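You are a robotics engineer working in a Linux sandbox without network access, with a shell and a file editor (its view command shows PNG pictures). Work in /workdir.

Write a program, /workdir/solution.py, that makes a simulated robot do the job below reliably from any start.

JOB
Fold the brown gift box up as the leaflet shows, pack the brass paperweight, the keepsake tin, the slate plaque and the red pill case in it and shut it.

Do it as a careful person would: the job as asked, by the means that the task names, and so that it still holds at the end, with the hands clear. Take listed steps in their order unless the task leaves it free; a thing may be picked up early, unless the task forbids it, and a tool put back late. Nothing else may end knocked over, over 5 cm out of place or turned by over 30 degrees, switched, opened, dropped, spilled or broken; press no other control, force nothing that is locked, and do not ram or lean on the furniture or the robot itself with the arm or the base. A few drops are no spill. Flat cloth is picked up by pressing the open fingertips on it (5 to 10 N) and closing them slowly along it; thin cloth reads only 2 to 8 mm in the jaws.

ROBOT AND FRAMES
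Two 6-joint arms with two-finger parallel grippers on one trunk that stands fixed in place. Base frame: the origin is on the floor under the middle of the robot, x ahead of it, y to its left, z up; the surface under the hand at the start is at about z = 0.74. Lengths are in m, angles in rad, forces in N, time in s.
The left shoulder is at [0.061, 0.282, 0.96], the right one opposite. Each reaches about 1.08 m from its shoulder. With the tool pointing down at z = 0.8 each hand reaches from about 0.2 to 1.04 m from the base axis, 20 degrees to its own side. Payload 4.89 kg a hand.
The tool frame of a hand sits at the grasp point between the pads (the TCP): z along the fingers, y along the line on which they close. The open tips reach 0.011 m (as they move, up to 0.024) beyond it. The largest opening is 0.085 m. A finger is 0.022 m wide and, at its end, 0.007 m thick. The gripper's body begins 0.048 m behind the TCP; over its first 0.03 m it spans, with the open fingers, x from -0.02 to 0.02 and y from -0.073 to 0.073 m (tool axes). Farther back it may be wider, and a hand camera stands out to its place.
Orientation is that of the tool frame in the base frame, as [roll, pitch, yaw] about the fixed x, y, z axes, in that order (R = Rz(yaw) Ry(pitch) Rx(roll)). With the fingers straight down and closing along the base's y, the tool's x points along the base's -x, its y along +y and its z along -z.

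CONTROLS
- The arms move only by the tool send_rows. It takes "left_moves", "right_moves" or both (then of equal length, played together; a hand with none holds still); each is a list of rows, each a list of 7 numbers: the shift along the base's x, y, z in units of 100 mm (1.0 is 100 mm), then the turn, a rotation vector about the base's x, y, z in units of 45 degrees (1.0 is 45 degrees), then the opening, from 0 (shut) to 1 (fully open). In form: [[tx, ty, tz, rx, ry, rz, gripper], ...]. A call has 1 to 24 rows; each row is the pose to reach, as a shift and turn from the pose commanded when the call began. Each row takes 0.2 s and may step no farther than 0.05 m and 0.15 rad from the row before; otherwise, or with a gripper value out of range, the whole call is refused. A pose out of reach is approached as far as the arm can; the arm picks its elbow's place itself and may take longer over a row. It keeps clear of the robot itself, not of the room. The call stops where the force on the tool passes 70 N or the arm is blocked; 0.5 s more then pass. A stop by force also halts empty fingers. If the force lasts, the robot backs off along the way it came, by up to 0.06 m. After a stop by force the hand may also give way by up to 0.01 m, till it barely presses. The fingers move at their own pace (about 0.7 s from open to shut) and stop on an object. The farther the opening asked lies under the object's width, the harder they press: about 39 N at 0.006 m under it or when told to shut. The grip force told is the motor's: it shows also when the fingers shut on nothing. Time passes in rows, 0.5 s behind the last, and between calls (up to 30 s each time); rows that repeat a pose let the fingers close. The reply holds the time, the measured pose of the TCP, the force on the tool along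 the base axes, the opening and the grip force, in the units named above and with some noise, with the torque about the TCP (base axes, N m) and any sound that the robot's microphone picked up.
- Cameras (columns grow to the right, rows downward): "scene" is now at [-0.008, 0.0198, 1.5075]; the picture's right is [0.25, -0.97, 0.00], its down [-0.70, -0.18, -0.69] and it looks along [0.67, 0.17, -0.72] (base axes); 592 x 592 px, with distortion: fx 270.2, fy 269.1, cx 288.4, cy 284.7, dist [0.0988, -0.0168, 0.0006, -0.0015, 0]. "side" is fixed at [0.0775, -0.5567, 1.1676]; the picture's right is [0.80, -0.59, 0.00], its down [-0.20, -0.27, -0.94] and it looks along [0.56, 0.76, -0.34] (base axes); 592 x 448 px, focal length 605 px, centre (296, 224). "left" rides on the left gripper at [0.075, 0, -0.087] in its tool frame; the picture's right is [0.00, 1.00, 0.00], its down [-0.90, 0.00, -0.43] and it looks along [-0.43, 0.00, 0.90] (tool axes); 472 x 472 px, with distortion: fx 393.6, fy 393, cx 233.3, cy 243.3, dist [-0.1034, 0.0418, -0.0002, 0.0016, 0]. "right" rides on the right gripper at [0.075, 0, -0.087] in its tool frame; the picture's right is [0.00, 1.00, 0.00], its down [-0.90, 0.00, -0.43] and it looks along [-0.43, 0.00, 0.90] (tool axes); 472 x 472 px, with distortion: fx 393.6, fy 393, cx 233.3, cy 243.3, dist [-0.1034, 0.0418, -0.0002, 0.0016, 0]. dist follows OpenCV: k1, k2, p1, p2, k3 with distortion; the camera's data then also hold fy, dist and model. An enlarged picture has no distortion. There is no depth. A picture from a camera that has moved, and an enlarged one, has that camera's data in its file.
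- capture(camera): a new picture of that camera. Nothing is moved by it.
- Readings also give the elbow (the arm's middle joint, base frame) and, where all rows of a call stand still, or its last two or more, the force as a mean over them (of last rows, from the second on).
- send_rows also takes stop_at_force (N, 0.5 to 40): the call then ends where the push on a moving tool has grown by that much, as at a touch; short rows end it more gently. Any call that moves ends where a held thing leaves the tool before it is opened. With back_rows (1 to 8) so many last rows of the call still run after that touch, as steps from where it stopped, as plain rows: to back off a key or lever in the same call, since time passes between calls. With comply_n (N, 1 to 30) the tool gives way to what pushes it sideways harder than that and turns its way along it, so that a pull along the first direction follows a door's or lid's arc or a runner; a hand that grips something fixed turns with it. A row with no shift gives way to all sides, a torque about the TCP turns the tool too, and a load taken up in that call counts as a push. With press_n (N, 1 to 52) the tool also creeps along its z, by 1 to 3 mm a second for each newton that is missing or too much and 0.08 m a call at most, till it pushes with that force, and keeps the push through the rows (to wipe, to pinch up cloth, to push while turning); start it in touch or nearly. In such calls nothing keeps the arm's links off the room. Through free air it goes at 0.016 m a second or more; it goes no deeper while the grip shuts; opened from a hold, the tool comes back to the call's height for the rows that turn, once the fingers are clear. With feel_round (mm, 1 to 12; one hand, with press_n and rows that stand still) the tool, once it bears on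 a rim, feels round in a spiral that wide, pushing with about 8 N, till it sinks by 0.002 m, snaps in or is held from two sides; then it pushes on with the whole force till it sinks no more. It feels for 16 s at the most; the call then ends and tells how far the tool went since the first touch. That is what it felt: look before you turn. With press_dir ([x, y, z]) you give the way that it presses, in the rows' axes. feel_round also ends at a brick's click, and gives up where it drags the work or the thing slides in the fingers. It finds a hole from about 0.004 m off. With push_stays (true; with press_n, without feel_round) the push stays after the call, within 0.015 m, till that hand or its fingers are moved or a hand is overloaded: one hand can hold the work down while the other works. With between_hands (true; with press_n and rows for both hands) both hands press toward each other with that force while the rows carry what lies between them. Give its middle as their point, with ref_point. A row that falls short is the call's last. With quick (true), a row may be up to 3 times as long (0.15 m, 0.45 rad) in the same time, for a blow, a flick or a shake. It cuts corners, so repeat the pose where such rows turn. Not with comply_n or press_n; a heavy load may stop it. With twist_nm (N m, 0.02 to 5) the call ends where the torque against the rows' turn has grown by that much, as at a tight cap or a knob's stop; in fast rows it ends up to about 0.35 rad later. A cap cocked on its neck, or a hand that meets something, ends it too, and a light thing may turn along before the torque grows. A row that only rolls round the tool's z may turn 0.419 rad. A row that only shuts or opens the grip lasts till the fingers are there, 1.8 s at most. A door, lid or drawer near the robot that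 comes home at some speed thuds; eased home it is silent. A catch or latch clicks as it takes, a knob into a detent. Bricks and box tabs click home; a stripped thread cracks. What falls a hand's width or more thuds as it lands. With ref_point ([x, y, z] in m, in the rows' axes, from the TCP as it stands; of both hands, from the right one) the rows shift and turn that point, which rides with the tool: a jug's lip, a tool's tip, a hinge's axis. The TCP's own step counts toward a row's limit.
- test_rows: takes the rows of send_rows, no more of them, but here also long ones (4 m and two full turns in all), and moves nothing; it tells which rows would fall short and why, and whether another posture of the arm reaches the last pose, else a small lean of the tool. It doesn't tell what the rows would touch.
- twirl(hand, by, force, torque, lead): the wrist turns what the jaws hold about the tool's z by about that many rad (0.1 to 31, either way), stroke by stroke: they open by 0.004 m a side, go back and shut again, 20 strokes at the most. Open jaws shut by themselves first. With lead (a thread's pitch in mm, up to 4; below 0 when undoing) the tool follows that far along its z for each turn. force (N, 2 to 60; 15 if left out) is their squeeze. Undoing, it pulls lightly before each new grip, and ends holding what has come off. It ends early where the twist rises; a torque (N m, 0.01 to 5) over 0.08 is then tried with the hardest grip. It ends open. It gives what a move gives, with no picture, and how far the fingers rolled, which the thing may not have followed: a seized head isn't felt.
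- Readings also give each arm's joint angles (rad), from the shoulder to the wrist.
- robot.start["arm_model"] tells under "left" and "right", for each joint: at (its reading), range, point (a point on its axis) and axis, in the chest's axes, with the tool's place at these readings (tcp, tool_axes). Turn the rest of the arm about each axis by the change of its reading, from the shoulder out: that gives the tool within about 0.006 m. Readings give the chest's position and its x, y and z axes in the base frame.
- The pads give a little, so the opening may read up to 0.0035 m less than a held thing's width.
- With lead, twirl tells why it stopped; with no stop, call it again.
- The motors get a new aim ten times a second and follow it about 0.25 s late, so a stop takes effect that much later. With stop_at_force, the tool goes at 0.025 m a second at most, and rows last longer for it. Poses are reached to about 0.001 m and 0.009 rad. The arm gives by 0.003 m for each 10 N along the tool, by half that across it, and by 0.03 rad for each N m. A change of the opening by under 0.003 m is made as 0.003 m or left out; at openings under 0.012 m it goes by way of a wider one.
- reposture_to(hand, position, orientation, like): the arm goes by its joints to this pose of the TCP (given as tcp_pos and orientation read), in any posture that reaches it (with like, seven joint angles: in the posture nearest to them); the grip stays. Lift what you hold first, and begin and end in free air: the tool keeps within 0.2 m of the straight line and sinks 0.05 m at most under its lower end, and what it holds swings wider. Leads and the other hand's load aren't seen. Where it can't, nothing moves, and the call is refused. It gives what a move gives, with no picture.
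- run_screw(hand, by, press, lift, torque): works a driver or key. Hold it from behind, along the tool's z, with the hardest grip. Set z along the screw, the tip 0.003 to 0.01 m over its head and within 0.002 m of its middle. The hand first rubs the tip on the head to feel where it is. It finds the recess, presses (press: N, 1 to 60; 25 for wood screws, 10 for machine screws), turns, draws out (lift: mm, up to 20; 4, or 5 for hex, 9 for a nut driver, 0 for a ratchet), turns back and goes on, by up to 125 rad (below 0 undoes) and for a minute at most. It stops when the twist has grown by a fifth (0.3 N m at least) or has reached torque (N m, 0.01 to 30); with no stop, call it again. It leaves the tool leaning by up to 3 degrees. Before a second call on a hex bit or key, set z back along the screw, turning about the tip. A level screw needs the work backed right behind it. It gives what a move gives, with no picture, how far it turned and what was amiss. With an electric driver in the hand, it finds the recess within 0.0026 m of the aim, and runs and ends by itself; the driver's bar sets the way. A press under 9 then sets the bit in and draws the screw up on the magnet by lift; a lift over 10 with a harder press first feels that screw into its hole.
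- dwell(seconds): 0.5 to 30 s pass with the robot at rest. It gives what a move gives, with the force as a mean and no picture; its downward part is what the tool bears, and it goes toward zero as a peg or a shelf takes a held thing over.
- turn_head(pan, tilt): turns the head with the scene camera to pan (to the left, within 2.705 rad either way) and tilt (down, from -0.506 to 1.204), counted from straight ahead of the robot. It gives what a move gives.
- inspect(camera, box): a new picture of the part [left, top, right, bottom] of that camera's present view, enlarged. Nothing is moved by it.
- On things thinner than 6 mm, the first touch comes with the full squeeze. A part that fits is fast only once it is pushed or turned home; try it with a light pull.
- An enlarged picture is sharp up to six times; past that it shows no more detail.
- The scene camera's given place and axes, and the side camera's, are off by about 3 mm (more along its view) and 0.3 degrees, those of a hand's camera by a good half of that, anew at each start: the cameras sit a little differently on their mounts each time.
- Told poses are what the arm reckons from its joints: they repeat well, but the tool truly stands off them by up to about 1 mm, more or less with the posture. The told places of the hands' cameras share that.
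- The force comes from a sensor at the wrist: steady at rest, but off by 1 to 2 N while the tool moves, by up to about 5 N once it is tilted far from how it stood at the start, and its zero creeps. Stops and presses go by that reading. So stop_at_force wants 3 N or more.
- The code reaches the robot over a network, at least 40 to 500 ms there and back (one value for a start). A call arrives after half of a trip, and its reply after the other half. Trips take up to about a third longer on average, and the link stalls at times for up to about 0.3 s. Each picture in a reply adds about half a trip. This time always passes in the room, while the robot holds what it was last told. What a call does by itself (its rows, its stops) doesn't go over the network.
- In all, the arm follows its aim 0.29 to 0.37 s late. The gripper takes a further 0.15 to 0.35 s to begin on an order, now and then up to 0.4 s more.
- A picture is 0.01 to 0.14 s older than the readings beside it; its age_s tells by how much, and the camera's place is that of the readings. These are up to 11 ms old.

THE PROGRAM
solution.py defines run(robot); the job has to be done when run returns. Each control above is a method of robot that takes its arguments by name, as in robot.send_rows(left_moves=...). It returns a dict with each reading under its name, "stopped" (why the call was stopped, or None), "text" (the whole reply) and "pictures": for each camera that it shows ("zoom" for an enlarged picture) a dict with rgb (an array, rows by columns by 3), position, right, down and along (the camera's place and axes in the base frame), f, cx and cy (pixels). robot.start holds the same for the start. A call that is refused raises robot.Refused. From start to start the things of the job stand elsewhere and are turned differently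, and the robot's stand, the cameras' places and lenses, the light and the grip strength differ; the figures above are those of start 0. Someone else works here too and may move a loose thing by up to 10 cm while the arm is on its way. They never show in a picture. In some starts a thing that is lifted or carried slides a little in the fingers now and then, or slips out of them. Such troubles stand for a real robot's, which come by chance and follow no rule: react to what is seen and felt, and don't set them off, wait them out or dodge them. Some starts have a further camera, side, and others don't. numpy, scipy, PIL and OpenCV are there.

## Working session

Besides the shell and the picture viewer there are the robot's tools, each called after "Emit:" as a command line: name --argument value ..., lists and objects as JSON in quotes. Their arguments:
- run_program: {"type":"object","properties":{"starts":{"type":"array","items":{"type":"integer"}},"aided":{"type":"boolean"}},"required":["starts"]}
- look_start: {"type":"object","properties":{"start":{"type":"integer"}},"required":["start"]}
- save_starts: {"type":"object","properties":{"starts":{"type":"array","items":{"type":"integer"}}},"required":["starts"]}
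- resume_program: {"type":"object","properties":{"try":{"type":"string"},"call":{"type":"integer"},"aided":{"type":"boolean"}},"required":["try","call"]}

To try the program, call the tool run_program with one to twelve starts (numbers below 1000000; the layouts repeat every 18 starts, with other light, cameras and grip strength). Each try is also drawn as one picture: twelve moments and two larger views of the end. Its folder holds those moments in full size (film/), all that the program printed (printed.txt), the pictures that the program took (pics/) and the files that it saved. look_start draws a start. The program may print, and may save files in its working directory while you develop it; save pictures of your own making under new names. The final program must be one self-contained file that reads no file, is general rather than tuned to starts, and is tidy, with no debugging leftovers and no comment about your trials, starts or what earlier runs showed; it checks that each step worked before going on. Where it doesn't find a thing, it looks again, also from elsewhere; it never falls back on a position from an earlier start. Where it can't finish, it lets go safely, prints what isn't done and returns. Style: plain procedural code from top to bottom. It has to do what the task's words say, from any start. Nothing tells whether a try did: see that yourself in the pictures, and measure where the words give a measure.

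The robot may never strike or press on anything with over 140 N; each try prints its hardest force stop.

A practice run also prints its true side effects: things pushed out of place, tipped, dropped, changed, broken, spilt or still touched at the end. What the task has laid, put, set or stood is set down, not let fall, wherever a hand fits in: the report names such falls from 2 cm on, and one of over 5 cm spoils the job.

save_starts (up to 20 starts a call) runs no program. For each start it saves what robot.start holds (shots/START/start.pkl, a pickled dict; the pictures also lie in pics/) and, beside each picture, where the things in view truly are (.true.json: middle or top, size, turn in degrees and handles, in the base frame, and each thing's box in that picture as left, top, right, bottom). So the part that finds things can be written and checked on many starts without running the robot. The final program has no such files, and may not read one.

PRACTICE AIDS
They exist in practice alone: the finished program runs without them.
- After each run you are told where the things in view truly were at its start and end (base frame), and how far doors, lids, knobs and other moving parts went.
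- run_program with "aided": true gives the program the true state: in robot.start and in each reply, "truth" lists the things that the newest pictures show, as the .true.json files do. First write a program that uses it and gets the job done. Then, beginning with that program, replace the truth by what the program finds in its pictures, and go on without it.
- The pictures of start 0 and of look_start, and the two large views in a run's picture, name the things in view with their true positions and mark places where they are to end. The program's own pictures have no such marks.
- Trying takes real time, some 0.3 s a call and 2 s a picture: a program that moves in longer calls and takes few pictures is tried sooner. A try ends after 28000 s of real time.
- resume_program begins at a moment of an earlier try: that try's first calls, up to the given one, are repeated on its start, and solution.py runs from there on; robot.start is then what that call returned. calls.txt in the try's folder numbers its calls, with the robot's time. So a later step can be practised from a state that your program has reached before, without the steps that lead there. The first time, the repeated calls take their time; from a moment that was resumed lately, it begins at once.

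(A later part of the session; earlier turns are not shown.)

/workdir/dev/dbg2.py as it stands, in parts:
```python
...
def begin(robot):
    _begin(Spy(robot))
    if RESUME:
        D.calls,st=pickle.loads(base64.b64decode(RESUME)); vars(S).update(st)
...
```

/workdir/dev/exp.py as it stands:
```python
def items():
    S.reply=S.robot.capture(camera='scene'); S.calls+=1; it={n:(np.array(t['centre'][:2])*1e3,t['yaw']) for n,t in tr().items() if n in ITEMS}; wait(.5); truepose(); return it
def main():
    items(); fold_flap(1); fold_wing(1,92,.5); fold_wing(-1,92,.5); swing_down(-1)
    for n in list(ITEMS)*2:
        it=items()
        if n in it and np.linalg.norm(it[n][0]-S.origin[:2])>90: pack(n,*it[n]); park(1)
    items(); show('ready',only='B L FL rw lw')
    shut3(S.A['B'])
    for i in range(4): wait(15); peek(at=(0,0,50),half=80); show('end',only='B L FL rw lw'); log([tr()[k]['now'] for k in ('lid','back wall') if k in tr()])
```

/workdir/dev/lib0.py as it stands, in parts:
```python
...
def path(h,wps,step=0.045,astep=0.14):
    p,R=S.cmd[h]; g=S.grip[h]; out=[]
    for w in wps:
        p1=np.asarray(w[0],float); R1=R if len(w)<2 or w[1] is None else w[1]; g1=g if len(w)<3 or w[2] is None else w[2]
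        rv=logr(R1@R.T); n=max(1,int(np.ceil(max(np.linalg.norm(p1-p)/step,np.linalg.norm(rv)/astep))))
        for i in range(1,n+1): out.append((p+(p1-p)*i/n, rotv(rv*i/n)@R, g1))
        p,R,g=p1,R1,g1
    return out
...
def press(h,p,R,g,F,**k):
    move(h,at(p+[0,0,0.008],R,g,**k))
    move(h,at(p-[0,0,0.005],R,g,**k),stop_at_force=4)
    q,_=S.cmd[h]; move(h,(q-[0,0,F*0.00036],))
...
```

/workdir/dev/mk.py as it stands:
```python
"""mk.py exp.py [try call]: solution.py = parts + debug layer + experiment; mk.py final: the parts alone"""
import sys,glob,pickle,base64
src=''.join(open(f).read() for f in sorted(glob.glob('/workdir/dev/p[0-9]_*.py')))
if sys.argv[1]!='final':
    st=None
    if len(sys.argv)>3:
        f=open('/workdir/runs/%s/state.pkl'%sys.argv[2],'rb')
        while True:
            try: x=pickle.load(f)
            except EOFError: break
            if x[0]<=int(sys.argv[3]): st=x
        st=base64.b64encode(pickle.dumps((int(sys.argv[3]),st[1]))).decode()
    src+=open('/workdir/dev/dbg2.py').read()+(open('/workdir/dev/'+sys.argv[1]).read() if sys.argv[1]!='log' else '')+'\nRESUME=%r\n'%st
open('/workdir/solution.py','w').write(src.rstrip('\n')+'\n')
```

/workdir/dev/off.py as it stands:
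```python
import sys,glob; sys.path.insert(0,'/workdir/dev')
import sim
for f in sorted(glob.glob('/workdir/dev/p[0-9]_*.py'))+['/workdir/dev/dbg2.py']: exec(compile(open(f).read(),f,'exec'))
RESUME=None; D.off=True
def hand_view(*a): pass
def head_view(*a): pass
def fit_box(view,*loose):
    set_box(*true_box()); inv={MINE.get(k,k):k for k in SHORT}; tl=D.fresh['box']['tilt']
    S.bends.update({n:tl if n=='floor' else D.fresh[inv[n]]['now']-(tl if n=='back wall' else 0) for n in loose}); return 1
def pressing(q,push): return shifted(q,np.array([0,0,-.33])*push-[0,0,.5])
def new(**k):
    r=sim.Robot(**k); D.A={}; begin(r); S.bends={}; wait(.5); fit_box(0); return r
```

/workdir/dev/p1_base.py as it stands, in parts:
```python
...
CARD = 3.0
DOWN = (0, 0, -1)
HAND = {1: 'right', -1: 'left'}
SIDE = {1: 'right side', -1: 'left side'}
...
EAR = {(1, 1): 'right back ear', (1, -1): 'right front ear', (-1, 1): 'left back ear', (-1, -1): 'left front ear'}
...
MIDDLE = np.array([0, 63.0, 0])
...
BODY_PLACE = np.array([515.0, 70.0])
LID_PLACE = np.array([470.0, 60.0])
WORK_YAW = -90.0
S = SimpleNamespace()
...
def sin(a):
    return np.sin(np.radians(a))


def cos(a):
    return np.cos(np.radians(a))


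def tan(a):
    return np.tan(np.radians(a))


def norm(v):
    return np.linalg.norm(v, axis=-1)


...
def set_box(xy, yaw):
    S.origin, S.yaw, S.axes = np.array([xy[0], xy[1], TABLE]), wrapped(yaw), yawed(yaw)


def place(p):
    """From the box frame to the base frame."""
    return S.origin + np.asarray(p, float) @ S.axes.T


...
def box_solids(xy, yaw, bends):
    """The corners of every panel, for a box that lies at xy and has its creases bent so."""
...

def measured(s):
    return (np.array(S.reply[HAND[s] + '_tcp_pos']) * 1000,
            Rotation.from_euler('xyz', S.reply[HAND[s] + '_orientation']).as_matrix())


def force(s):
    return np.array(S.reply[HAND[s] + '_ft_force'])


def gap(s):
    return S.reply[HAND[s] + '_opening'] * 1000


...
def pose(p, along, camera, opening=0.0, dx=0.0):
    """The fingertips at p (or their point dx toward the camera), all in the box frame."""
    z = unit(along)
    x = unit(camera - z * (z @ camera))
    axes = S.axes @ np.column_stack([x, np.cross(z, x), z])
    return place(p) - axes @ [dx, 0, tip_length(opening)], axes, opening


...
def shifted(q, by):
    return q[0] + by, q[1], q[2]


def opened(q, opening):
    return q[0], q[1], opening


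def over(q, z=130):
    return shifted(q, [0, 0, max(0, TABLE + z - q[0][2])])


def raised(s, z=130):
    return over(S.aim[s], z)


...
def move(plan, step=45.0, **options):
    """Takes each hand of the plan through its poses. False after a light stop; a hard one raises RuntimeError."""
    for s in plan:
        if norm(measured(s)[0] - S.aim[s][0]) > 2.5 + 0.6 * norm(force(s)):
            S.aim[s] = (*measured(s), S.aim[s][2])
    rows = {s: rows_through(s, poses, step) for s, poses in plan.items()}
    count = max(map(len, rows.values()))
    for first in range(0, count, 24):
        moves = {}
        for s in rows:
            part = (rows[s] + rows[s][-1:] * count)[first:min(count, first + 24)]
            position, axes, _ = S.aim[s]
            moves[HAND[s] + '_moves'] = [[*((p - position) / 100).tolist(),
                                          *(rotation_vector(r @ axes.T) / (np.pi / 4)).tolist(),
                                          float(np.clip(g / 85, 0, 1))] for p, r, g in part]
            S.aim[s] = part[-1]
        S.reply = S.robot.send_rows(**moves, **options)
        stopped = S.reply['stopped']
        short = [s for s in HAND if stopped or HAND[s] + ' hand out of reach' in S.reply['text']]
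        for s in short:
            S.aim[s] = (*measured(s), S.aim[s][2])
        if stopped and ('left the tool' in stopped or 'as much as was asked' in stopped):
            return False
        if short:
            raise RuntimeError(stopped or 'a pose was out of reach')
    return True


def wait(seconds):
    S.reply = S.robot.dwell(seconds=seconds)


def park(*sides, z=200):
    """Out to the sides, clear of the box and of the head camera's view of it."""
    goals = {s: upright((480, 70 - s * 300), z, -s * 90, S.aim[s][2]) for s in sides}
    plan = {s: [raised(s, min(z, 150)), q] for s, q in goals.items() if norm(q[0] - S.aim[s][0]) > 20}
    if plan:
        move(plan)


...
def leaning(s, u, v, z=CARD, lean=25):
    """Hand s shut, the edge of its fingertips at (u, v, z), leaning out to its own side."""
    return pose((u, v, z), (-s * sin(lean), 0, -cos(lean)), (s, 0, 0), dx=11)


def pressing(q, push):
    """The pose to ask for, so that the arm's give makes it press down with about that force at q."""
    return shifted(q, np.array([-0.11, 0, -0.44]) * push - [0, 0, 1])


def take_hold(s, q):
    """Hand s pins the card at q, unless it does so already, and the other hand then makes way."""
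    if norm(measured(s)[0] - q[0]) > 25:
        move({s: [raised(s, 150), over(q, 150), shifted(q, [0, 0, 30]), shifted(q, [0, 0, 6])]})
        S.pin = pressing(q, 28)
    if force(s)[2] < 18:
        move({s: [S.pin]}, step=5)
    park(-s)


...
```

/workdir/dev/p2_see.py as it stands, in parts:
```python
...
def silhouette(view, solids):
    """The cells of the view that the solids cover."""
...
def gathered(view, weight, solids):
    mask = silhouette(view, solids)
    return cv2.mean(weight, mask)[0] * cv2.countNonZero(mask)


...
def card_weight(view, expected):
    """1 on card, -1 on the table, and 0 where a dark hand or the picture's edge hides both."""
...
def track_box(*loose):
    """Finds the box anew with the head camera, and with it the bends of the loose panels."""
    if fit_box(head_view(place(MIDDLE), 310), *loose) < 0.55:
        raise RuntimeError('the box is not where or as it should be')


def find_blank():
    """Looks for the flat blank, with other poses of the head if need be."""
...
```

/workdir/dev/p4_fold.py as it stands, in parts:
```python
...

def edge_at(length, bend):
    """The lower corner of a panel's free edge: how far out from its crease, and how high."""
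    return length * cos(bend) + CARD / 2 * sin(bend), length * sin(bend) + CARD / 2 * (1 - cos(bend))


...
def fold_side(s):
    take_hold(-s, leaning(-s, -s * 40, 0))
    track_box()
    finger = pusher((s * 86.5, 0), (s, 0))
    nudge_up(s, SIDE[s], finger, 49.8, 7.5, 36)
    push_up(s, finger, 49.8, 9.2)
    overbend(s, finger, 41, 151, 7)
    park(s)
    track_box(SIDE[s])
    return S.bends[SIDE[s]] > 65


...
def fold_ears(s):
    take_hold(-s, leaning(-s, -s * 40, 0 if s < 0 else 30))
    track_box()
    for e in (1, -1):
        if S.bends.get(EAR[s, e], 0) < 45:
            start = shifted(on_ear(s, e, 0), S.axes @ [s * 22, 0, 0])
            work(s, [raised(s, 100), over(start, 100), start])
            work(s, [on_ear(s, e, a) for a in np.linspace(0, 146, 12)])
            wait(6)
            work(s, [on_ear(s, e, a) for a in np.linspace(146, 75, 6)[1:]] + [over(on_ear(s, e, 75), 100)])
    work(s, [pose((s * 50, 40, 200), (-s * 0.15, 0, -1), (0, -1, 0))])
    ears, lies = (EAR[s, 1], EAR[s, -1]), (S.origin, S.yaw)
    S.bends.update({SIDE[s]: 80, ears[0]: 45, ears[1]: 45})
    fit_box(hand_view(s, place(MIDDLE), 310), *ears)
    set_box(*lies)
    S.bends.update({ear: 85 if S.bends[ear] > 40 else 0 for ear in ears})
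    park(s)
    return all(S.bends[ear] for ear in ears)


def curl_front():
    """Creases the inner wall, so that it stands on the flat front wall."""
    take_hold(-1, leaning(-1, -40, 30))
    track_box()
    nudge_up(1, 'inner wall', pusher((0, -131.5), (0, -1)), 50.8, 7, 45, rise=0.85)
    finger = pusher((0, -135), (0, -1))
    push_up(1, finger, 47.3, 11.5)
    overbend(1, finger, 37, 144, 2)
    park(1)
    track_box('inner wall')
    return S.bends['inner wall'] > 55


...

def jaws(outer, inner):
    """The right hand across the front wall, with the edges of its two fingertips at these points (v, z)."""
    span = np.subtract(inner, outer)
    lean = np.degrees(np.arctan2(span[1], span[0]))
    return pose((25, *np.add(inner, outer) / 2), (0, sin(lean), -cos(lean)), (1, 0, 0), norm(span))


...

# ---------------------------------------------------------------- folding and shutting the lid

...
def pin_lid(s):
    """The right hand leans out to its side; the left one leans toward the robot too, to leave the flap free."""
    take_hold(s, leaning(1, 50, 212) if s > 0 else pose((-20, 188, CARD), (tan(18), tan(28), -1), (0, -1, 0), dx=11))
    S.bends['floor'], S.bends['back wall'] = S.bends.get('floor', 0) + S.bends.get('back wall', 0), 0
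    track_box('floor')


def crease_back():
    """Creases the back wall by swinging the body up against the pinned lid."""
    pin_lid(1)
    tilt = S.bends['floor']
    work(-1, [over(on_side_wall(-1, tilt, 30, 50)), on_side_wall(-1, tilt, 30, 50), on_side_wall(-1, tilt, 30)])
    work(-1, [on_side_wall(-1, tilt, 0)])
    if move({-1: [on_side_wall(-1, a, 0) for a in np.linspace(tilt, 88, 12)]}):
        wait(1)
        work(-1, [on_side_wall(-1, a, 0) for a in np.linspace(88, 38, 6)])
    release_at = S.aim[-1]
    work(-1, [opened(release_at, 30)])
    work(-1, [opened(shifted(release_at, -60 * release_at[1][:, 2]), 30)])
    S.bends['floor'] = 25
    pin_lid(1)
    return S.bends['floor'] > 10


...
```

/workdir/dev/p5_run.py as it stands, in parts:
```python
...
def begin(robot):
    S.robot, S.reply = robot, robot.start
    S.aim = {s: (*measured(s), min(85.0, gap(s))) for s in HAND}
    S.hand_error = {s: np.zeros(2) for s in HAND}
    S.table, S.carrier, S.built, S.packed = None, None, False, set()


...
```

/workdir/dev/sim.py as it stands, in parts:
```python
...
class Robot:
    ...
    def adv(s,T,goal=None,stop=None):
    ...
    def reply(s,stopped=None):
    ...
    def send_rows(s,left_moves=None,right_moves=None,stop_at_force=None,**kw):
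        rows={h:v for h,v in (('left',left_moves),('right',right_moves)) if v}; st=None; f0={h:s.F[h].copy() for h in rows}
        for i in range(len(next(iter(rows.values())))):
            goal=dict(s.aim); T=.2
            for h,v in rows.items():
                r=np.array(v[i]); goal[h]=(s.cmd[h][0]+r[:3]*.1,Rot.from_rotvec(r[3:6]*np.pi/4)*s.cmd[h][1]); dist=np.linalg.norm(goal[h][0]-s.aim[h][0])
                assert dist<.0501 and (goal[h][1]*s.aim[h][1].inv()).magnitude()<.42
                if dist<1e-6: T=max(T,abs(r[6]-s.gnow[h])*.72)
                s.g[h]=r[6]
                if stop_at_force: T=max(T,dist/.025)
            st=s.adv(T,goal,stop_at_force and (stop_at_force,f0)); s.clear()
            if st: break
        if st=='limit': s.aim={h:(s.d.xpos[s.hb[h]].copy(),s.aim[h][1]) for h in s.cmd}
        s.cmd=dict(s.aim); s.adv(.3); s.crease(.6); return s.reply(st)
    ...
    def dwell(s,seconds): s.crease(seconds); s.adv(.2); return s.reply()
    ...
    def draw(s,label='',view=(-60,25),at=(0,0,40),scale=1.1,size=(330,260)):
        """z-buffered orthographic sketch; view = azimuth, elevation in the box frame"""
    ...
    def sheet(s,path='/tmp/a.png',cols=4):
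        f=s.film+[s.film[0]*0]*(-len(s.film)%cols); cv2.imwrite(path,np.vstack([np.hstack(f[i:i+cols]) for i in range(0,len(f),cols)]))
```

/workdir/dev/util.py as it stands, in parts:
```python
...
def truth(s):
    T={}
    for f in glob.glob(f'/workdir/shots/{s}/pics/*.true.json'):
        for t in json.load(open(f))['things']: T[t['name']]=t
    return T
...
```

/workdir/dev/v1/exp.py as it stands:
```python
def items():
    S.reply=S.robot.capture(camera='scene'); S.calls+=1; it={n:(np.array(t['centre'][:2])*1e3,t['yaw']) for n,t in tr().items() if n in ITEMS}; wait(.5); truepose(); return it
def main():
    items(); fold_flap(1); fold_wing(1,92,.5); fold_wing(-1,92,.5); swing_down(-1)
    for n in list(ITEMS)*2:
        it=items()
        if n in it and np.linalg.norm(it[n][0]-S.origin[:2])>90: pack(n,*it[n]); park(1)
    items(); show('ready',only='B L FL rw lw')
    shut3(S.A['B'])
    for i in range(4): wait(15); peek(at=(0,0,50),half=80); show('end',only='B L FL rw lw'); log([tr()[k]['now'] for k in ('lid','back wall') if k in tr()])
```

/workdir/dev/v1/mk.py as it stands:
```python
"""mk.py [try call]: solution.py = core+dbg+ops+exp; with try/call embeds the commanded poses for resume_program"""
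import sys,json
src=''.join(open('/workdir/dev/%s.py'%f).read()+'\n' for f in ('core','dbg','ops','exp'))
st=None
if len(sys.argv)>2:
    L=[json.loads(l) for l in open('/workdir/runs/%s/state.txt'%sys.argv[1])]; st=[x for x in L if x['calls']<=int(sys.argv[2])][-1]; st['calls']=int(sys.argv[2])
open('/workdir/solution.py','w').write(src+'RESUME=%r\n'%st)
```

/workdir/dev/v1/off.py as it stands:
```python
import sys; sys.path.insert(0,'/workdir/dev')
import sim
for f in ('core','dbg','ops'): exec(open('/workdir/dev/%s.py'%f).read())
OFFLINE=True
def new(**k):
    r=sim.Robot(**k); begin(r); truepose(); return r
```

```bash
cd /workdir; ls runs | head -12 | tr '\n' ' '; grep -l push_stays runs/*/*.py dev/*.py dev/v1/*.py | head; for r in runs/03[567]*; do echo "$r: $(sed -n '1,/== fold_side/p' $r/log.txt | grep -E 'gift#.* 0\.[0-4]|FAILED|EXC|left the' | cut -c1-90 | tr '\n' ';')"; done; python3 - <<'E'
import sys; sys.path.insert(0,'/workdir/dev')
import util,numpy as np
for s in range(18):
    T=util.truth(s); print(s,[ (n.split()[-1][:5],*np.round(np.array(T[n]['centre'][:2])*1e3).astype(int).tolist()) for n in ('brown gift box','brass paperweight','keepsake tin','slate plaque','red pill case') if n in T])
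E
```

```text
002_start0 003_start0 004_start0 005_start0 006_start0 007_start0 008_start0 009_start0 010_start0 011_start0 012_start2 013_start2 runs/035_start0: 
runs/035_start10: 
runs/035_start14: 
runs/035_start15: 
runs/036_start18:   gift#6 paperweight 0.86 [701.  39.] err [ 0.9 -4. ] 0.0 z8;  gift#6 tin 0.93 [ 687. -139.] err [-0.1 -2.3] 0.0 z9;  gift#8 case 0.87 [862.  92.] err [ 2.7 -0.2] 0.0 z8;  gift#27 paperweight 0.94 [701.  40.] err [ 0.5 -2.7] 0.0 z8;  gift#36 paperweight 0.85 [ 758. -143.] err [-0.9 -2.6] 0.0 z8;  gift#36 tin 0.94 [ 687. -139.] err [-0.1 -2.3] 0.0 z9;  gift#36 plaque 0.80 [ 564. -225.] err [-0.8 -2.3] 0.0 z8;  gift#56 paperweight 0.85 [ 758. -143.] err [-0.9 -2.6] 0.0 z8;  gift#56 tin 0.94 [ 687. -139.] err [-0.1 -2.3] 0.0 z9;  gift#56 plaque 0.81 [ 564. -225.] err [-0.8 -2.3] 0.0 z8;
runs/036_start20:   gift#6 case 0.85 [ 771. -306.] err [1.3 2.1] 0.0 z8;  gift#6 paperweight 0.93 [ 606. -203.] err [2.8 0.4] -0.0 z8;  gift#6 tin 0.86 [ 501. -188.] err [3.9 0.2] -0.0 z9;  gift#12 case 0.85 [ 771. -306.] err [1.3 2.1] 0.0 z8;  gift#12 paperweight 0.94 [ 606. -203.] err [2.8 0.4] -0.0 z8;  gift#12 tin 0.86 [ 501. -188.] err [3.9 0.2] -0.0 z9;
runs/036_start29:   gift#26 plaque 0.61 [749.  21.] err [ 1.3 -1.9] 0.0 z8;
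runs/036_start33:   gift#6 paperweight 0.94 [679. -48.] err [ 8. -6.] 0.0 z8;  gift#26 paperweight 0.94 [673. -43.] err [ 2.  -0.6] 0.0 z8;  gift#35 case 0.86 [ 753. -164.] err [ 8.  -6.3] 0.0 z8;  gift#35 paperweight 0.94 [ 838. -168.] err [ 8.  -6.4] 0.0 z8;  gift#46 case 0.86 [ 753. -164.] err [ 8.  -6.3] 0.0 z8;  gift#46 paperweight 0.93 [ 838. -168.] err [ 8.  -6.4] 0.0 z8;  gift#74 case 0.86 [ 753. -164.] err [ 8.  -6.3] 0.0 z8;  gift#74 paperweight 0.94 [ 838. -168.] err [ 8.  -6.4] 0.0 z8;
runs/036_start4:   gift#6 paperweight 0.91 [838. -85.] err [-5.5 -2.9] 0.0 z8;  gift#6 tin 0.94 [499.  -3.] err [-2.5 -4.5] 0.0 z9;  gift#6 plaque 0.72 [ 722. -113.] err [-3.6 -3.4] 0.0 z8;  gift#8 plaque 0.68 [ 727. -110.] err [ 1.4 -0.4] 0.0 z8;  gift#17 paperweight 0.92 [844. -81.] err [0.6 1.1] 0.0 z8;  gift#26 tin 0.93 [502.   2.] err [0.5 0. ] 0.0 z9;  gift#35 paperweight 0.91 [865. -92.] err [-5.3 -3.7] 0.0 z8;  gift#35 tin 0.95 [ 454. -216.] err [-0.8 -4.5] 0.0 z9;  gift#35 plaque 0.70 [ 756. -158.] err [-3.8 -4.3] 0.0 z8;  gift#55 paperweight 0.90 [865. -92.] err [-5.3 -3.7] 0.0 z8;  gift#55 tin 0.95 [ 454. -216.] err [-0.8 -4.5] 0.0 z9;  gift#55 plaque 0.71 [ 756. -158.] err [-3.8 -4.3] 0.0 z8;
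runs/036_start7:   gift#6 tin 0.96 [ 472. -170.] err [1.  3.1] 0.0 z9;  gift#8 tin 0.94 [ 470. -174.] err [-1.3 -1.3] 0.0 z9;  gift#17 plaque 0.77 [ 551. -158.] err [-0.6  0.4] 0.0 z8;  gift#35 tin 0.95 [ 467. -207.] err [0.5 4.3] 0.0 z9;  gift#63 tin 0.95 [ 467. -207.] err [0.5 4.3] 0.0 z9;
runs/037_start1:   gift#6 paperweight 0.91 [ 666. -201.] err [-2.4  1.9] 0.0 z8;  gift#17 plaque 0.04 [ 534. -133.] err [-339.1   70.4] 84.0 z8;  gift#20 paperweight 0.90 [ 666. -201.] err [-2.4  1.9] 0.0 z8;  gift#20 tin 0.94 [ 568. -211.] err [-0.8  0.2] -0.0 z9;  gift#20 plaque 0.51 [ 872. -202.] err [-1.4  1.3] 0.0 z8;  gift#31 case 0.85 [ 766. -157.] err [-3.1  1. ] 0.0 z8;  gift#31 paperweight 0.90 [ 666. -201.] err [-2.4  1.9] 0.0 z8;  gift#31 tin 0.94 [ 568. -211.] err [-0.8  0.2] -0.0 z9;  gift#31 plaque 0.52 [ 870. -202.] err [-3.   0.9] 0.0 z8;  gift#53 case 0.85 [ 766. -157.] err [-3.1  1. ] 0.0 z8;  gift#53 paperweight 0.91 [ 666. -201.] err [-2.4  1.9] 0.0 z8;  gift#53 tin 0.94 [ 568. -211.] err [-0.8  0.2] -0.0 z9;  gift#53 plaque 0.52 [ 870. -202.] err [-3.   0.9] 0.0 z8;
runs/037_start3:   gift#6 paperweight 0.92 [ 786. -126.] err [-6.6  0.4] 0.0 z8;  gift#6 tin 0.96 [833.  -3.] err [-4.5  0.2] -0.0 z9;  gift#8 case 0.88 [ 668. -135.] err [ 0.1 -0.4] 0.0 z8;  gift#17 paperweight 0.91 [ 792. -125.] err [-1.   1.3] 0.0 z8;  gift#26 plaque 0.62 [696. -46.] err [-0.6  0.1] -1.0 z8;  gift#44 paperweight 0.92 [ 781. -142.] err [-5.6  0.8] 0.0 z8;  gift#72 paperweight 0.92 [ 781. -142.] err [-5.6  0.8] 0.0 z8;
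runs/037_start5:   gift#6 paperweight 0.94 [630. -53.] err [-1.7  4.1] 0.0 z8;  gift#17 plaque 0.68 [541. -72.] err [-1.1 -1.8] 0.0 z8;  gift#25 paperweight 0.94 [630. -53.] err [-1.7  4.1] 0.0 z8;  gift#36 paperweight 0.93 [632. -60.] err [ 0.4 -2.6] 0.0 z8;  gift#54 paperweight 0.94 [ 626. -188.] err [-2.6  3.1] 0.0 z8;  gift#76 paperweight 0.94 [ 626. -188.] err [-2.6  3.1] 0.0 z8;
runs/037_start6:   gift#6 paperweight 0.92 [613. -88.] err [4.7 1.6] 0.0 z8;  gift#6 tin 0.94 [503. -90.] err [3.9 0.8] 0.0 z9;  gift#8 plaque 0.75 [ 566. -179.] err [2.2 0.4] 0.0 z8;#12 t16 carry:7 g85/41 !!stopped in row 3 (right hand): the held thing left the tool; the ;  gift#17 paperweight 0.93 [613. -88.] err [4.7 1.6] 0.0 z8;  gift#17 tin 0.94 [504. -90.] err [5.4 1.3] 0.0 z9;  gift#28 tin 0.93 [499. -95.] err [-0.3 -4.1] 0.0 z9;  gift#37 paperweight 0.93 [608. -93.] err [-0.5 -2.9] 0.0 z8;  gift#46 paperweight 0.93 [ 692. -146.] err [4.3 1.9] 0.0 z8;  gift#46 tin 0.96 [ 497. -213.] err [4.7 1.5] 0.0 z9;  gift#70 paperweight 0.93 [ 692. -146.] err [4.3 1.9] 0.0 z8;  gift#70 tin 0.96 [ 497. -213.] err [4.7 1.5] 0.0 z9;
runs/037_start8: 
0 [('box', 558, 298), ('paper', 700, 43), ('tin', 687, -137), ('plaqu', 575, -97), ('case', 859, 92)]
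1 [('box', 608, 148), ('paper', 668, -203), ('tin', 557, -144), ('plaqu', 873, -203), ('case', 813, -5)]
2 [('box', 534, 83), ('paper', 603, -203), ('tin', 497, -188), ('plaqu', 695, -197), ('case', 770, -308)]
3 [('box', 671, 169), ('paper', 793, -126), ('tin', 837, -3), ('plaqu', 697, -46), ('case', 668, -135)]
4 [('box', 645, 179), ('paper', 843, -82), ('tin', 502, 2), ('plaqu', 726, -110), ('case', 700, -221)]
5 [('box', 594, 166), ('paper', 632, -57), ('tin', 715, -48), ('plaqu', 542, -70), ('case', 723, -151)]
6 [('box', 656, 187), ('paper', 608, -90), ('tin', 499, -91), ('plaqu', 564, -179), ('case', 736, -256)]
7 [('box', 525, 140), ('paper', 770, -162), ('tin', 471, -173), ('plaqu', 552, -158), ('case', 676, -92)]
8 [('box', 667, 101), ('paper', 746, -282), ('tin', 709, -199), ('plaqu', 841, -53), ('case', 517, -178)]
9 [('box', 552, 216), ('paper', 733, -3), ('tin', 593, -99), ('plaqu', 594, -221), ('case', 759, -108)]
10 [('box', 588, 115), ('paper', 538, -118), ('tin', 670, -291), ('plaqu', 656, -206), ('case', 481, -285)]
11 [('box', 597, 229), ('paper', 488, -27), ('tin', 834, -32), ('plaqu', 748, 23), ('case', 743, -161)]
12 [('box', 530, 162), ('paper', 534, -17), ('tin', 710, -155), ('plaqu', 819, 12), ('case', 603, -27)]
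13 [('box', 673, 218), ('paper', 749, -178), ('tin', 716, -19), ('plaqu', 637, -86), ('case', 531, 49)]
14 [('box', 596, 161), ('paper', 700, -66), ('tin', 786, -135), ('plaqu', 790, -53), ('case', 625, -280)]
15 [('box', 757, 189), ('paper', 671, -42), ('tin', 632, -212), ('plaqu', 850, -46), ('case', 733, -113)]
16 [('box', 503, 222), ('paper', 704, -61), ('tin', 472, -29), ('plaqu', 734, 10), ('case', 615, -31)]
17 [('box', 542, 176), ('paper', 613, -31), ('tin', 603, -154), ('plaqu', 725, -58), ('case', 852, -202)]
```

```bash
cd /workdir; cat > dev/e40.py <<'E'
def run(robot):
    begin(robot); find_blank()
    q=leaning(-1,-40,0)
    move({-1:[raised(-1,150),over(q,150),shifted(q,[0,0,30]),shifted(q,[0,0,4])]})
    def rep(l): print(l,S.reply['clock'],(measured(-1)[0]-q[0]).round(1),force(-1),force(1),S.reply['stopped'])
    move({-1:[shifted(q,[0,0,2])]*4},press_n=30,push_stays=True,press_dir=[0,0,-1]); rep('press'); print(S.reply['text'][:300])
    wait(1); rep('wait')
    p=pose((60,200,3),DOWN,(1,0,0),60)
    move({1:[over(p),shifted(p,[0,0,10])]}); rep('moved')
    move({1:[shifted(p,[0,0,-10])]},stop_at_force=6); rep('touch')
    move({1:[shifted(p,[0,0,-4])]}); rep('down')
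    move({1:[opened(shifted(p,[0,0,-4]),52)]}); rep('close')
    move({1:[opened(shifted(p,[0,0,40]),52)]}); rep('up')
    wait(1); rep('wait')
    p=pose((150,0,1),DOWN,(1,0,0),0)
    move({1:[over(p),shifted(p,[0,0,10]),p]}); rep('moved')
    move({1:[shifted(p,S.axes@[-11,0,0])]}); rep('edge'); wait(2); rep('wait')
    move({1:[p,over(p)]}); rep('back')
    S.aim[-1]=(*measured(-1),0)
    move({-1:[shifted(S.aim[-1],[0,0,30])]}); rep('lift30')
E
python3 dev/mk.py e40.py
```

```text
(no output)
```

Emit:
run_program --starts '[2]' --aided true

```text
start 2: the program ran to its end; ended at 34 s after 18 calls; force stops 0; side effects: none; picture: runs/038_start2/film.png
truly, at the start (base frame, m): brown gift box middle [0.534, 0.083, 0.741], turned -95.0 degrees; brass paperweight middle [0.603, -0.203, 0.748], turned 76.0 degrees; brown gift box inside top [0.536, 0.082, 0.743], turned -95.0 degrees; keepsake tin middle [0.497, -0.188, 0.749], turned -98.0 degrees; slate plaque middle [0.695, -0.197, 0.748], turned -159.0 degrees; red pill case middle [0.77, -0.308, 0.748], turned -66.0 degrees; brown gift box left back ear middle [0.644, 0.186, 0.741], turned to 0.0 degrees (shut 90.0, open 0.0); brown gift box left lid wing middle [0.744, 0.167, 0.741], turned to 0.0 degrees (shut 90.0, open 0.0); brown gift box back wall middle [0.636, 0.074, 0.741], turned to -0.0 degrees (shut 90.0, open 0.0); brown gift box lid middle [0.732, 0.066, 0.741], turned to 0.0 degrees (shut 90.0, open 0.0); blue column middle [0.598, -0.51, 0.767], turned -90.0 degrees; brown gift box left side middle [0.543, 0.194, 0.741], turned to -0.0 degrees (shut 90.0, open 0.0); brown gift box lid flap middle [0.825, 0.059, 0.741], turned to 0.0 degrees (shut 90.0, open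 0.0); gold star middle [0.488, -0.53, 0.77], turned -90.0 degrees; brown gift box right lid wing middle [0.727, -0.035, 0.741], turned to 0.0 degrees (shut 90.0, open 0.0); brown gift box right back ear middle [0.626, -0.037, 0.741], turned to 0.0 degrees (shut 90.0, open 0.0)
truly, at the end (base frame, m): brown gift box middle [0.534, 0.083, 0.742], turned -95.0 degrees; brass paperweight middle [0.603, -0.203, 0.748], turned 76.0 degrees; brown gift box inside top [0.536, 0.082, 0.743], turned -95.0 degrees; keepsake tin middle [0.497, -0.188, 0.749], turned -98.0 degrees; slate plaque middle [0.695, -0.197, 0.748], turned -159.0 degrees; red pill case middle [0.77, -0.308, 0.748], turned -66.0 degrees; brown gift box left side middle [0.543, 0.194, 0.742], turned to 0.0 degrees (shut 90.0, open 0.0); brown gift box front wall middle [0.432, 0.091, 0.742], turned to 0.0 degrees (shut 90.0, open 0.0); brown gift box back wall middle [0.636, 0.074, 0.742], turned to -0.0 degrees (shut 90.0, open 0.0); brown gift box left front ear middle [0.441, 0.203, 0.742], turned to 0.0 degrees (shut 90.0, open 0.0); brown gift box right side middle [0.525, -0.029, 0.742], turned to 0.0 degrees (shut 90.0, open 0.0); brown gift box left back ear middle [0.645, 0.186, 0.742], turned to 0.0 degrees (shut 90.0, open 0.0); brown gift box wall top middle [0.404, 0.093, 0.742], turned to -0.0 degrees (shut 90.0, open 0.0); brown gift box right front ear middle [0.423, -0.021, 0.742], turned to 0.0 degrees (shut 90.0, open 0.0); brown gift box inner wall middle [0.375, 0.096, 0.742], turned to -0.0 degrees (shut 90.0, open 0.0); brown gift box right back ear middle [0.627, -0.037, 0.742], turned to 0.0 degrees (shut 90.0, open 0.0)
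truly, parts that move: brown gift box left back ear turns from 90 (shut) to 0 (open) degrees: 0 at the start, 0 to 0 on the way, 0 at the end; brown gift box left lid wing turns from 90 (shut) to 0 (open) degrees: 0 at the start, 0 to 0 on the way, 0 at the end; brown gift box back wall turns from 90 (shut) to 0 (open) degrees: -0 at the start, -0 to -0 on the way, -0 at the end; brown gift box lid turns from 90 (shut) to 0 (open) degrees: 0 at the start, 0 to 0 on the way, -0 at the end; brown gift box left side turns from 90 (shut) to 0 (open) degrees: -0 at the start, -0 to -0 on the way, 0 at the end; brown gift box lid flap turns from 90 (shut) to 0 (open) degrees: 0 at the start, 0 to 0 on the way, 0 at the end; brown gift box right lid wing turns from 90 (shut) to 0 (open) degrees: 0 at the start, 0 to 0 on the way, 0 at the end; brown gift box right back ear turns from 90 (shut) to 0 (open) degrees: 0 at the start, 0 to 0 on the way, 0 at the end
press 10.8 [ 0.5 -0.2 -1.5] [-6.8  0.8 29.8] [ 0.4  0.  -0.1] None
clock: 10.8
left_tcp_pos: [0.5333, 0.127, 0.7683]
left_orientation: [3.136, 0.443, 1.487]
left_ft_force: [-6.8, 0.8, 29.8]
left_mean force: [-5.89, 0.97, 23.55]
left_still pressing with: 30
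left_torque: [-0.07, -0.06, 0.16]
left_opening: 0.0
left_finger_force: 10.0
left_joint angles: [0.113, 0.52, 0
wait 12.5 [ 0.5 -0.2 -1.5] [-6.5  0.7 29.8] [ 0.5 -0.4 -0.1] None
moved 16.6 [ 0.6 -0.2 -1.5] [-6.1  0.7 29.6] [-0.1 -0.3 -0.3] None
touch 18.2 [ 0.6 -0.2 -1.5] [-5.9  0.5 29.2] [0.9 0.2 1.4] stopped in row 1 (right hand): the force on the tool changed by as much as was asked; the commanded pose now lies on the row's line, as far along as the tool got
down 19.3 [ 0.6 -0.2 -1.5] [-5.9  0.7 29.3] [-0.1 -0.7  6.7] None
close 21.7 [ 0.6 -0.2 -1.5] [-5.6  0.7 29.5] [-0.4 -1.2 10. ] None
up 22.9 [ 0.7 -0.2 -1.5] [-6.9  0.5 30.6] [ 0.  -0.1 -0.2] stopped in row 1 (right hand): the held thing left the tool; the commanded pose is now the measured one
wait 24.6 [ 0.7 -0.2 -1.5] [-6.7  0.6 30.3] [ 0.1 -0.1 -0.6] None
moved 27.4 [ 0.8 -0.2 -1.5] [-6.7  0.1 30.4] [-0.7 -0.9  3.8] None
edge 28.5 [ 0.8 -0.2 -1.5] [-6.5  0.6 29.8] [-0.8 -3.   5.2] None
wait 31.2 [ 0.9 -0.2 -1.5] [-6.2  0.4 30.1] [-0.6 -2.6  4.6] None
back 32.9 [ 0.9 -0.2 -1.5] [-6.5  0.9 30. ] [ 0.3 -0.1 -0.7] None
lift30 34.0 [-0.9 -0.1 16.2] [-1.8 -0.1 -1.2] [ 0.  -0.3 -0.4] None
```

```bash
cd /workdir
python3 - <<'E'
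p='dev/sim.py'; s=open(p).read()
s=s.replace("""        if st=='limit': s.aim=""","""        if kw.get('press_n'):
            h=next(iter(rows))
            for i in range(40):
                e=kw['press_n']-s.F[h][2]
                if abs(e)<.7 and i>3: break
                goal=dict(s.aim); goal[h]=(s.aim[h][0]+[0,0,-np.clip(e*.25,-3,3)*1e-3],s.aim[h][1]); s.adv(.12,goal); s.adv(.05)
        if st=='limit': s.aim=""")
open(p,'w').write(s)

p='dev/p1_base.py'; s=open(p).read()
old=s[s.index('def take_hold'):]
new='''def press(s, push):
    """Hand s presses down on what lies just under it, and keeps that push till it is moved."""
    move({s: [S.aim[s]] * 4}, press_n=push, push_stays=True, press_dir=[-0.25, 0, -1])
    S.aim[s] = pressing((measured(s)[0], *S.aim[s][1:]), push - 3)


def work(s, poses):
    """Takes hand s through the poses, and on to the last one if a light stop ends the way."""
    if not move({s: poses}):
        move({s: poses[-1:]})


'''
s=s.replace(old,new); open(p,'w').write(s)

p='dev/p4_fold.py'; s=open(p).read()
s=s.replace('''def edge_at(length, bend):''','''def take_hold(s, spot, *loose):
    """Hand s pins the card at the pose that spot gives, and the other one makes way. A strayed box is slid back."""
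    for _ in range(4):
        if norm(measured(s)[0] - spot()[0]) > 22 or force(s)[2] < 18:
            move({s: [raised(s, 150), over(spot(), 150)]})
            if force(-s)[2] < 18:
                track_box(*loose)
            move({s: [over(spot(), 150), shifted(spot(), [0, 0, 30]), shifted(spot(), [1, 0, 5])]})
            press(s, 30)
        park(-s)
        track_box(*loose)
        stray = (LID_PLACE if S.built else BODY_PLACE) - S.origin[:2]
        if norm(stray) < 25:
            return
        move({s: [shifted(S.aim[s], [*stray * 1.15, 0])]}, step=12)
        set_box(S.origin[:2] + stray, S.yaw)
    raise RuntimeError('the box could not be slid to its place')


def pin_floor(s, v):
    take_hold(s, lambda: leaning(s, s * 40, v))


def edge_at(length, bend):''')
s=s.replace('''    take_hold(-s, leaning(-s, -s * 40, 0))
    track_box()
''','''    pin_floor(-s, 0)
''').replace('''    take_hold(-s, leaning(-s, -s * 40, 0 if s < 0 else 30))
    track_box()
''','''    pin_floor(-s, 0 if s < 0 else 30)
''').replace('''    take_hold(-1, leaning(-1, -40, 30))
    track_box()
''','''    pin_floor(-1, 30)
''').replace('''    take_hold(-1, leaning(-1, -40, 30))
''','''    pin_floor(-1, 30)
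''')
old=s[s.index("    ears, lies = "):s.index("def curl_front")]
new='''    view = hand_view(s, place(MIDDLE), 310)
    S.bends.update({SIDE[s]: 80, EAR[s, 1]: 85, EAR[s, -1]: 85})
    lies = S.origin, S.yaw
    fit_box(view)
    weight = card_weight(view, silhouette(view, box_solids(S.origin, S.yaw, S.bends)))
    for ear in EAR[s, 1], EAR[s, -1]:
        S.bends[ear] = max((85, -12), key=lambda bend: gathered(view, weight, box_solids(S.origin, S.yaw, {**S.bends, ear: bend})))
    set_box(*lies)
    park(s)
    return S.bends[EAR[s, 1]] > 0 and S.bends[EAR[s, -1]] > 0


'''
s=s.replace(old,new)
old=s[s.index("def jaws("):s.index("# ---------------------------------------------------------------- folding and shutting")]
new='''def fork(v, z, lean, opening=28):
    """The right hand across the front wall, the edge of its outer fingertip at (v, z), leaning toward the robot."""
    return pose((19, v + opening / 2 * cos(lean), z + opening / 2 * sin(lean)), (0, sin(lean), -cos(lean)), (1, 0, 0), opening)


def lock_front():
    """Stands the front wall up, rolls the inner wall over the ears and presses it down till its tabs click."""
    pin_floor(-1, 30)
    work(1, [over(fork(-165, 40, 45), 150), fork(-165, 40, 45), fork(-145, 25, 45)])
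    work(1, [fork(-76.5 - 60 * cos(a) - t * 8, 60 * sin(a) - 10, 45) for a, t in zip(np.linspace(36, 90, 7), np.linspace(1, 0, 7))])
    work(1, [fork(-76.5, z, lean) for z, lean in zip(np.linspace(50, 46, 7), np.linspace(45, 0, 7))][1:]
         + [fork(-77.5, z, 0) for z in np.linspace(40, 7, 6)])
    work(1, [fork(-77.5, 7, 0, opening) for opening in (24, 24, 20, 20, 16, 16, 12, 12)] + [fork(-73.3, 7, 0, 0)] * 2)
    if gap(1) < 13:
        top = leaning(-1, -55, -71.5, 57, 22)
        move({-1: [raised(-1, 110), over(top, 110), shifted(top, [1, 0, 6])]})
        S.clicked = False
        press(-1, 52)
        wait(2)
        if not S.clicked:
            move({-1: [shifted(S.aim[-1], [-1, 0, -5])]}, step=2)
        work(1, [opened(S.aim[1], 16)] * 2)
        wait(3)
        work(1, [opened(S.aim[1], 0)])
        move({-1: [shifted(top, [0, 0, 10]), over(top, 130)]})
        if S.clicked:
            set_box(LID_PLACE, WORK_YAW)
            move({1: [fork(-73.3, 7, 0, 0)]}, step=12)
    work(1, [opened(S.aim[1], gap(1) + 20)])
    park(*HAND)
    S.bends.update({'wall top': 45, 'inner wall': 90, SIDE[1]: 88, SIDE[-1]: 88})
    track_box('front wall')
    S.built = S.bends['front wall'] > 72
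    S.bends.update({'front wall': 90, 'wall top': 90} if S.built else {})
    return S.built


'''
s=s.replace(old,new)
old=s[s.index("    take_hold(s, leaning(1, 50, 212)"):s.index("def crease_back")]
new='''    take_hold(s, lambda: leaning(1, 50, 212) if s > 0 else pose((-20, 188, CARD), (tan(18), tan(28), -1), (0, -1, 0), dx=11),
              'floor', 'back wall')


'''
s=s.replace(old,new)
open(p,'w').write(s)
p='dev/p1_base.py'; s=open(p).read()
s=s.replace('''        S.reply = S.robot.send_rows(**moves, **options)
''','''        note(S.robot.send_rows(**moves, **options))
''').replace('''    S.reply = S.robot.dwell(seconds=seconds)''','''    note(S.robot.dwell(seconds=seconds))''').replace('''def measured(s):''','''def note(reply):
    S.reply = reply
    S.clicked = S.clicked or 'click' in reply['text']


def measured(s):''')
open(p,'w').write(s)
p='dev/p5_run.py'; s=open(p).read()
s=s.replace("S.table, S.carrier, S.built, S.packed = None, None, False, set()","S.table, S.carrier, S.clicked, S.built, S.packed = None, None, False, False, set()")
open(p,'w').write(s)
E
cat > /tmp/t3.py <<'E'
exec(open('/workdir/dev/off.py').read())
import ast
k=ast.literal_eval(sys.argv[1]) if len(sys.argv)>1 else {}
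dv=k.pop('dv',0); pre=dict(RS=134,LS=134,rf=142,lf=142,rb=142,lb=142,I=115,F=60); pre.update(k.pop('pre',{}))
r=new(c=(.515,.07),yaw=np.radians(-90),pre=pre,**k); park(1,-1)
_fb=fit_box
def fit_box(v,*l):
    _fb(v,*l); set_box(S.origin[:2]+[dv,0],S.yaw); return 1
_w=work
def work(s,p):
    _w(s,p); r.draw(view=(0,3),at=(0,-70,55),scale=1.7,size=(280,240))
lock_front(); r.sheet()
E
time python3 /tmp/t3.py 2>&1 | cut -c1-230
```

```text
#1 t1 new:1 F=36 I=69 RS=80 LS=80 rf=85 lf=85 rb=85 lb=85 @515,70,-90 
#2 t3 park:5 
#3 t5 take_hold:4 
#4 t6 take_hold:7 
#5 t9 press:2 L0,0,29 box-f.l0:29
#6 t11 lock_front:3 I=72 g-0/28 L0,0,29 box-f.l0:29 I-f.r0:1 LOW_l 78 LOW_r 88
#7 t13 lock_front:4 F=90 rf=90 lf=90 g-0/28 L-0,0,29 R0,-4,9 box-f.l0:29 F-f.r0:9 LOW_l 78 LOW_r 88
#8 t15 lock_front:5 T=26 I=123 RS=82 LS=82 g-0/30 L-0,0,29 R-0,1,9 box-f.l0:29 T-rf:29 I-rf:31 T-lf:29 I-lf:31 F-f.r0:7 I-f.r0:8 LOW_l 78 ARM 60
#9 t18 lock_front:7 T=53 I=127 RS=85 LS=85 g-0/8 L0,0,29 box-f.l0:29 F-rf:11 T-rf:13 I-rf:27 F-lf:11 T-lf:11 I-lf:27 F-f.r0:34 I-f.r0:27 LOW_l 78
#10 t19 lock_front:10 g0/8 F-rf:14 T-rf:4 I-rf:27 F-lf:14 T-lf:4 I-lf:27 F-f.r0:29 I-f.r0:28 NEAR 25 ARM 30
#11 t22 press:2 T=60 I=120 L0,0,51 F-rf:6 I-rf:10 F-lf:6 I-lf:12 F-f.r0:39 T-f.l0:51 I-f.r0:44 NEAR 31 ARM 31
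#12 t22 lock_front:13 g-1/9 L0,0,51 F-rf:1 I-rf:4 F-lf:1 I-lf:4 F-f.r0:38 T-f.l0:51 I-f.r0:34
#13 t23 lock_front:15 T=73 I=108 g-1/9 L0,3,62 R0,-1,-3 F-rf:3 I-rf:8 F-lf:5 T-lf:1 I-lf:10 F-f.r0:38 T-f.l0:63 I-f.r0:43 NEAR 32 ARM 30
#14 t24 lock_front:16 T=94 I=86 g-1/16 L0,-0,56 I-box:1 F-rf:2 T-rf:1 I-rf:2 F-lf:2 T-lf:1 I-lf:2 T-f.l0:56 NEAR 34 ARM 31
#15 t24 lock_front:17 g-1/16 L0,-0,56 I-box:1 F-rf:2 T-rf:1 I-rf:2 F-lf:2 T-lf:1 I-lf:2 T-f.l0:56
#16 t24 lock_front:18 I=89 g-1/9 L0,3,56 F-rf:2 I-rf:3 F-lf:2 I-lf:3 F-f.r0:39 T-f.l0:56 I-f.r0:35 NEAR 34 ARM 31
#17 t25 lock_front:19 T=86 I=95 g0/9 F-rf:2 I-rf:4 F-lf:2 I-lf:4 F-f.r0:38 I-f.r0:39 NEAR 26 ARM 30
#18 t26 lock_front:23 F=87 T=65 I=92 @507,70,-90 g0/30 F-rf:1 I-rf:2 F-lf:1 I-lf:2 F-f.r0:1 I-f.r0:1 NEAR 24 ARM 30
#19 t28 park:5 F=79 T=52 I=72 @506,0,-86 F-rf:1 I-rf:2 F-lf:1 I-lf:2 NEAR 29 ARM 30
real	0m8.025s
user	0m6.750s
sys	0m0.159s
```

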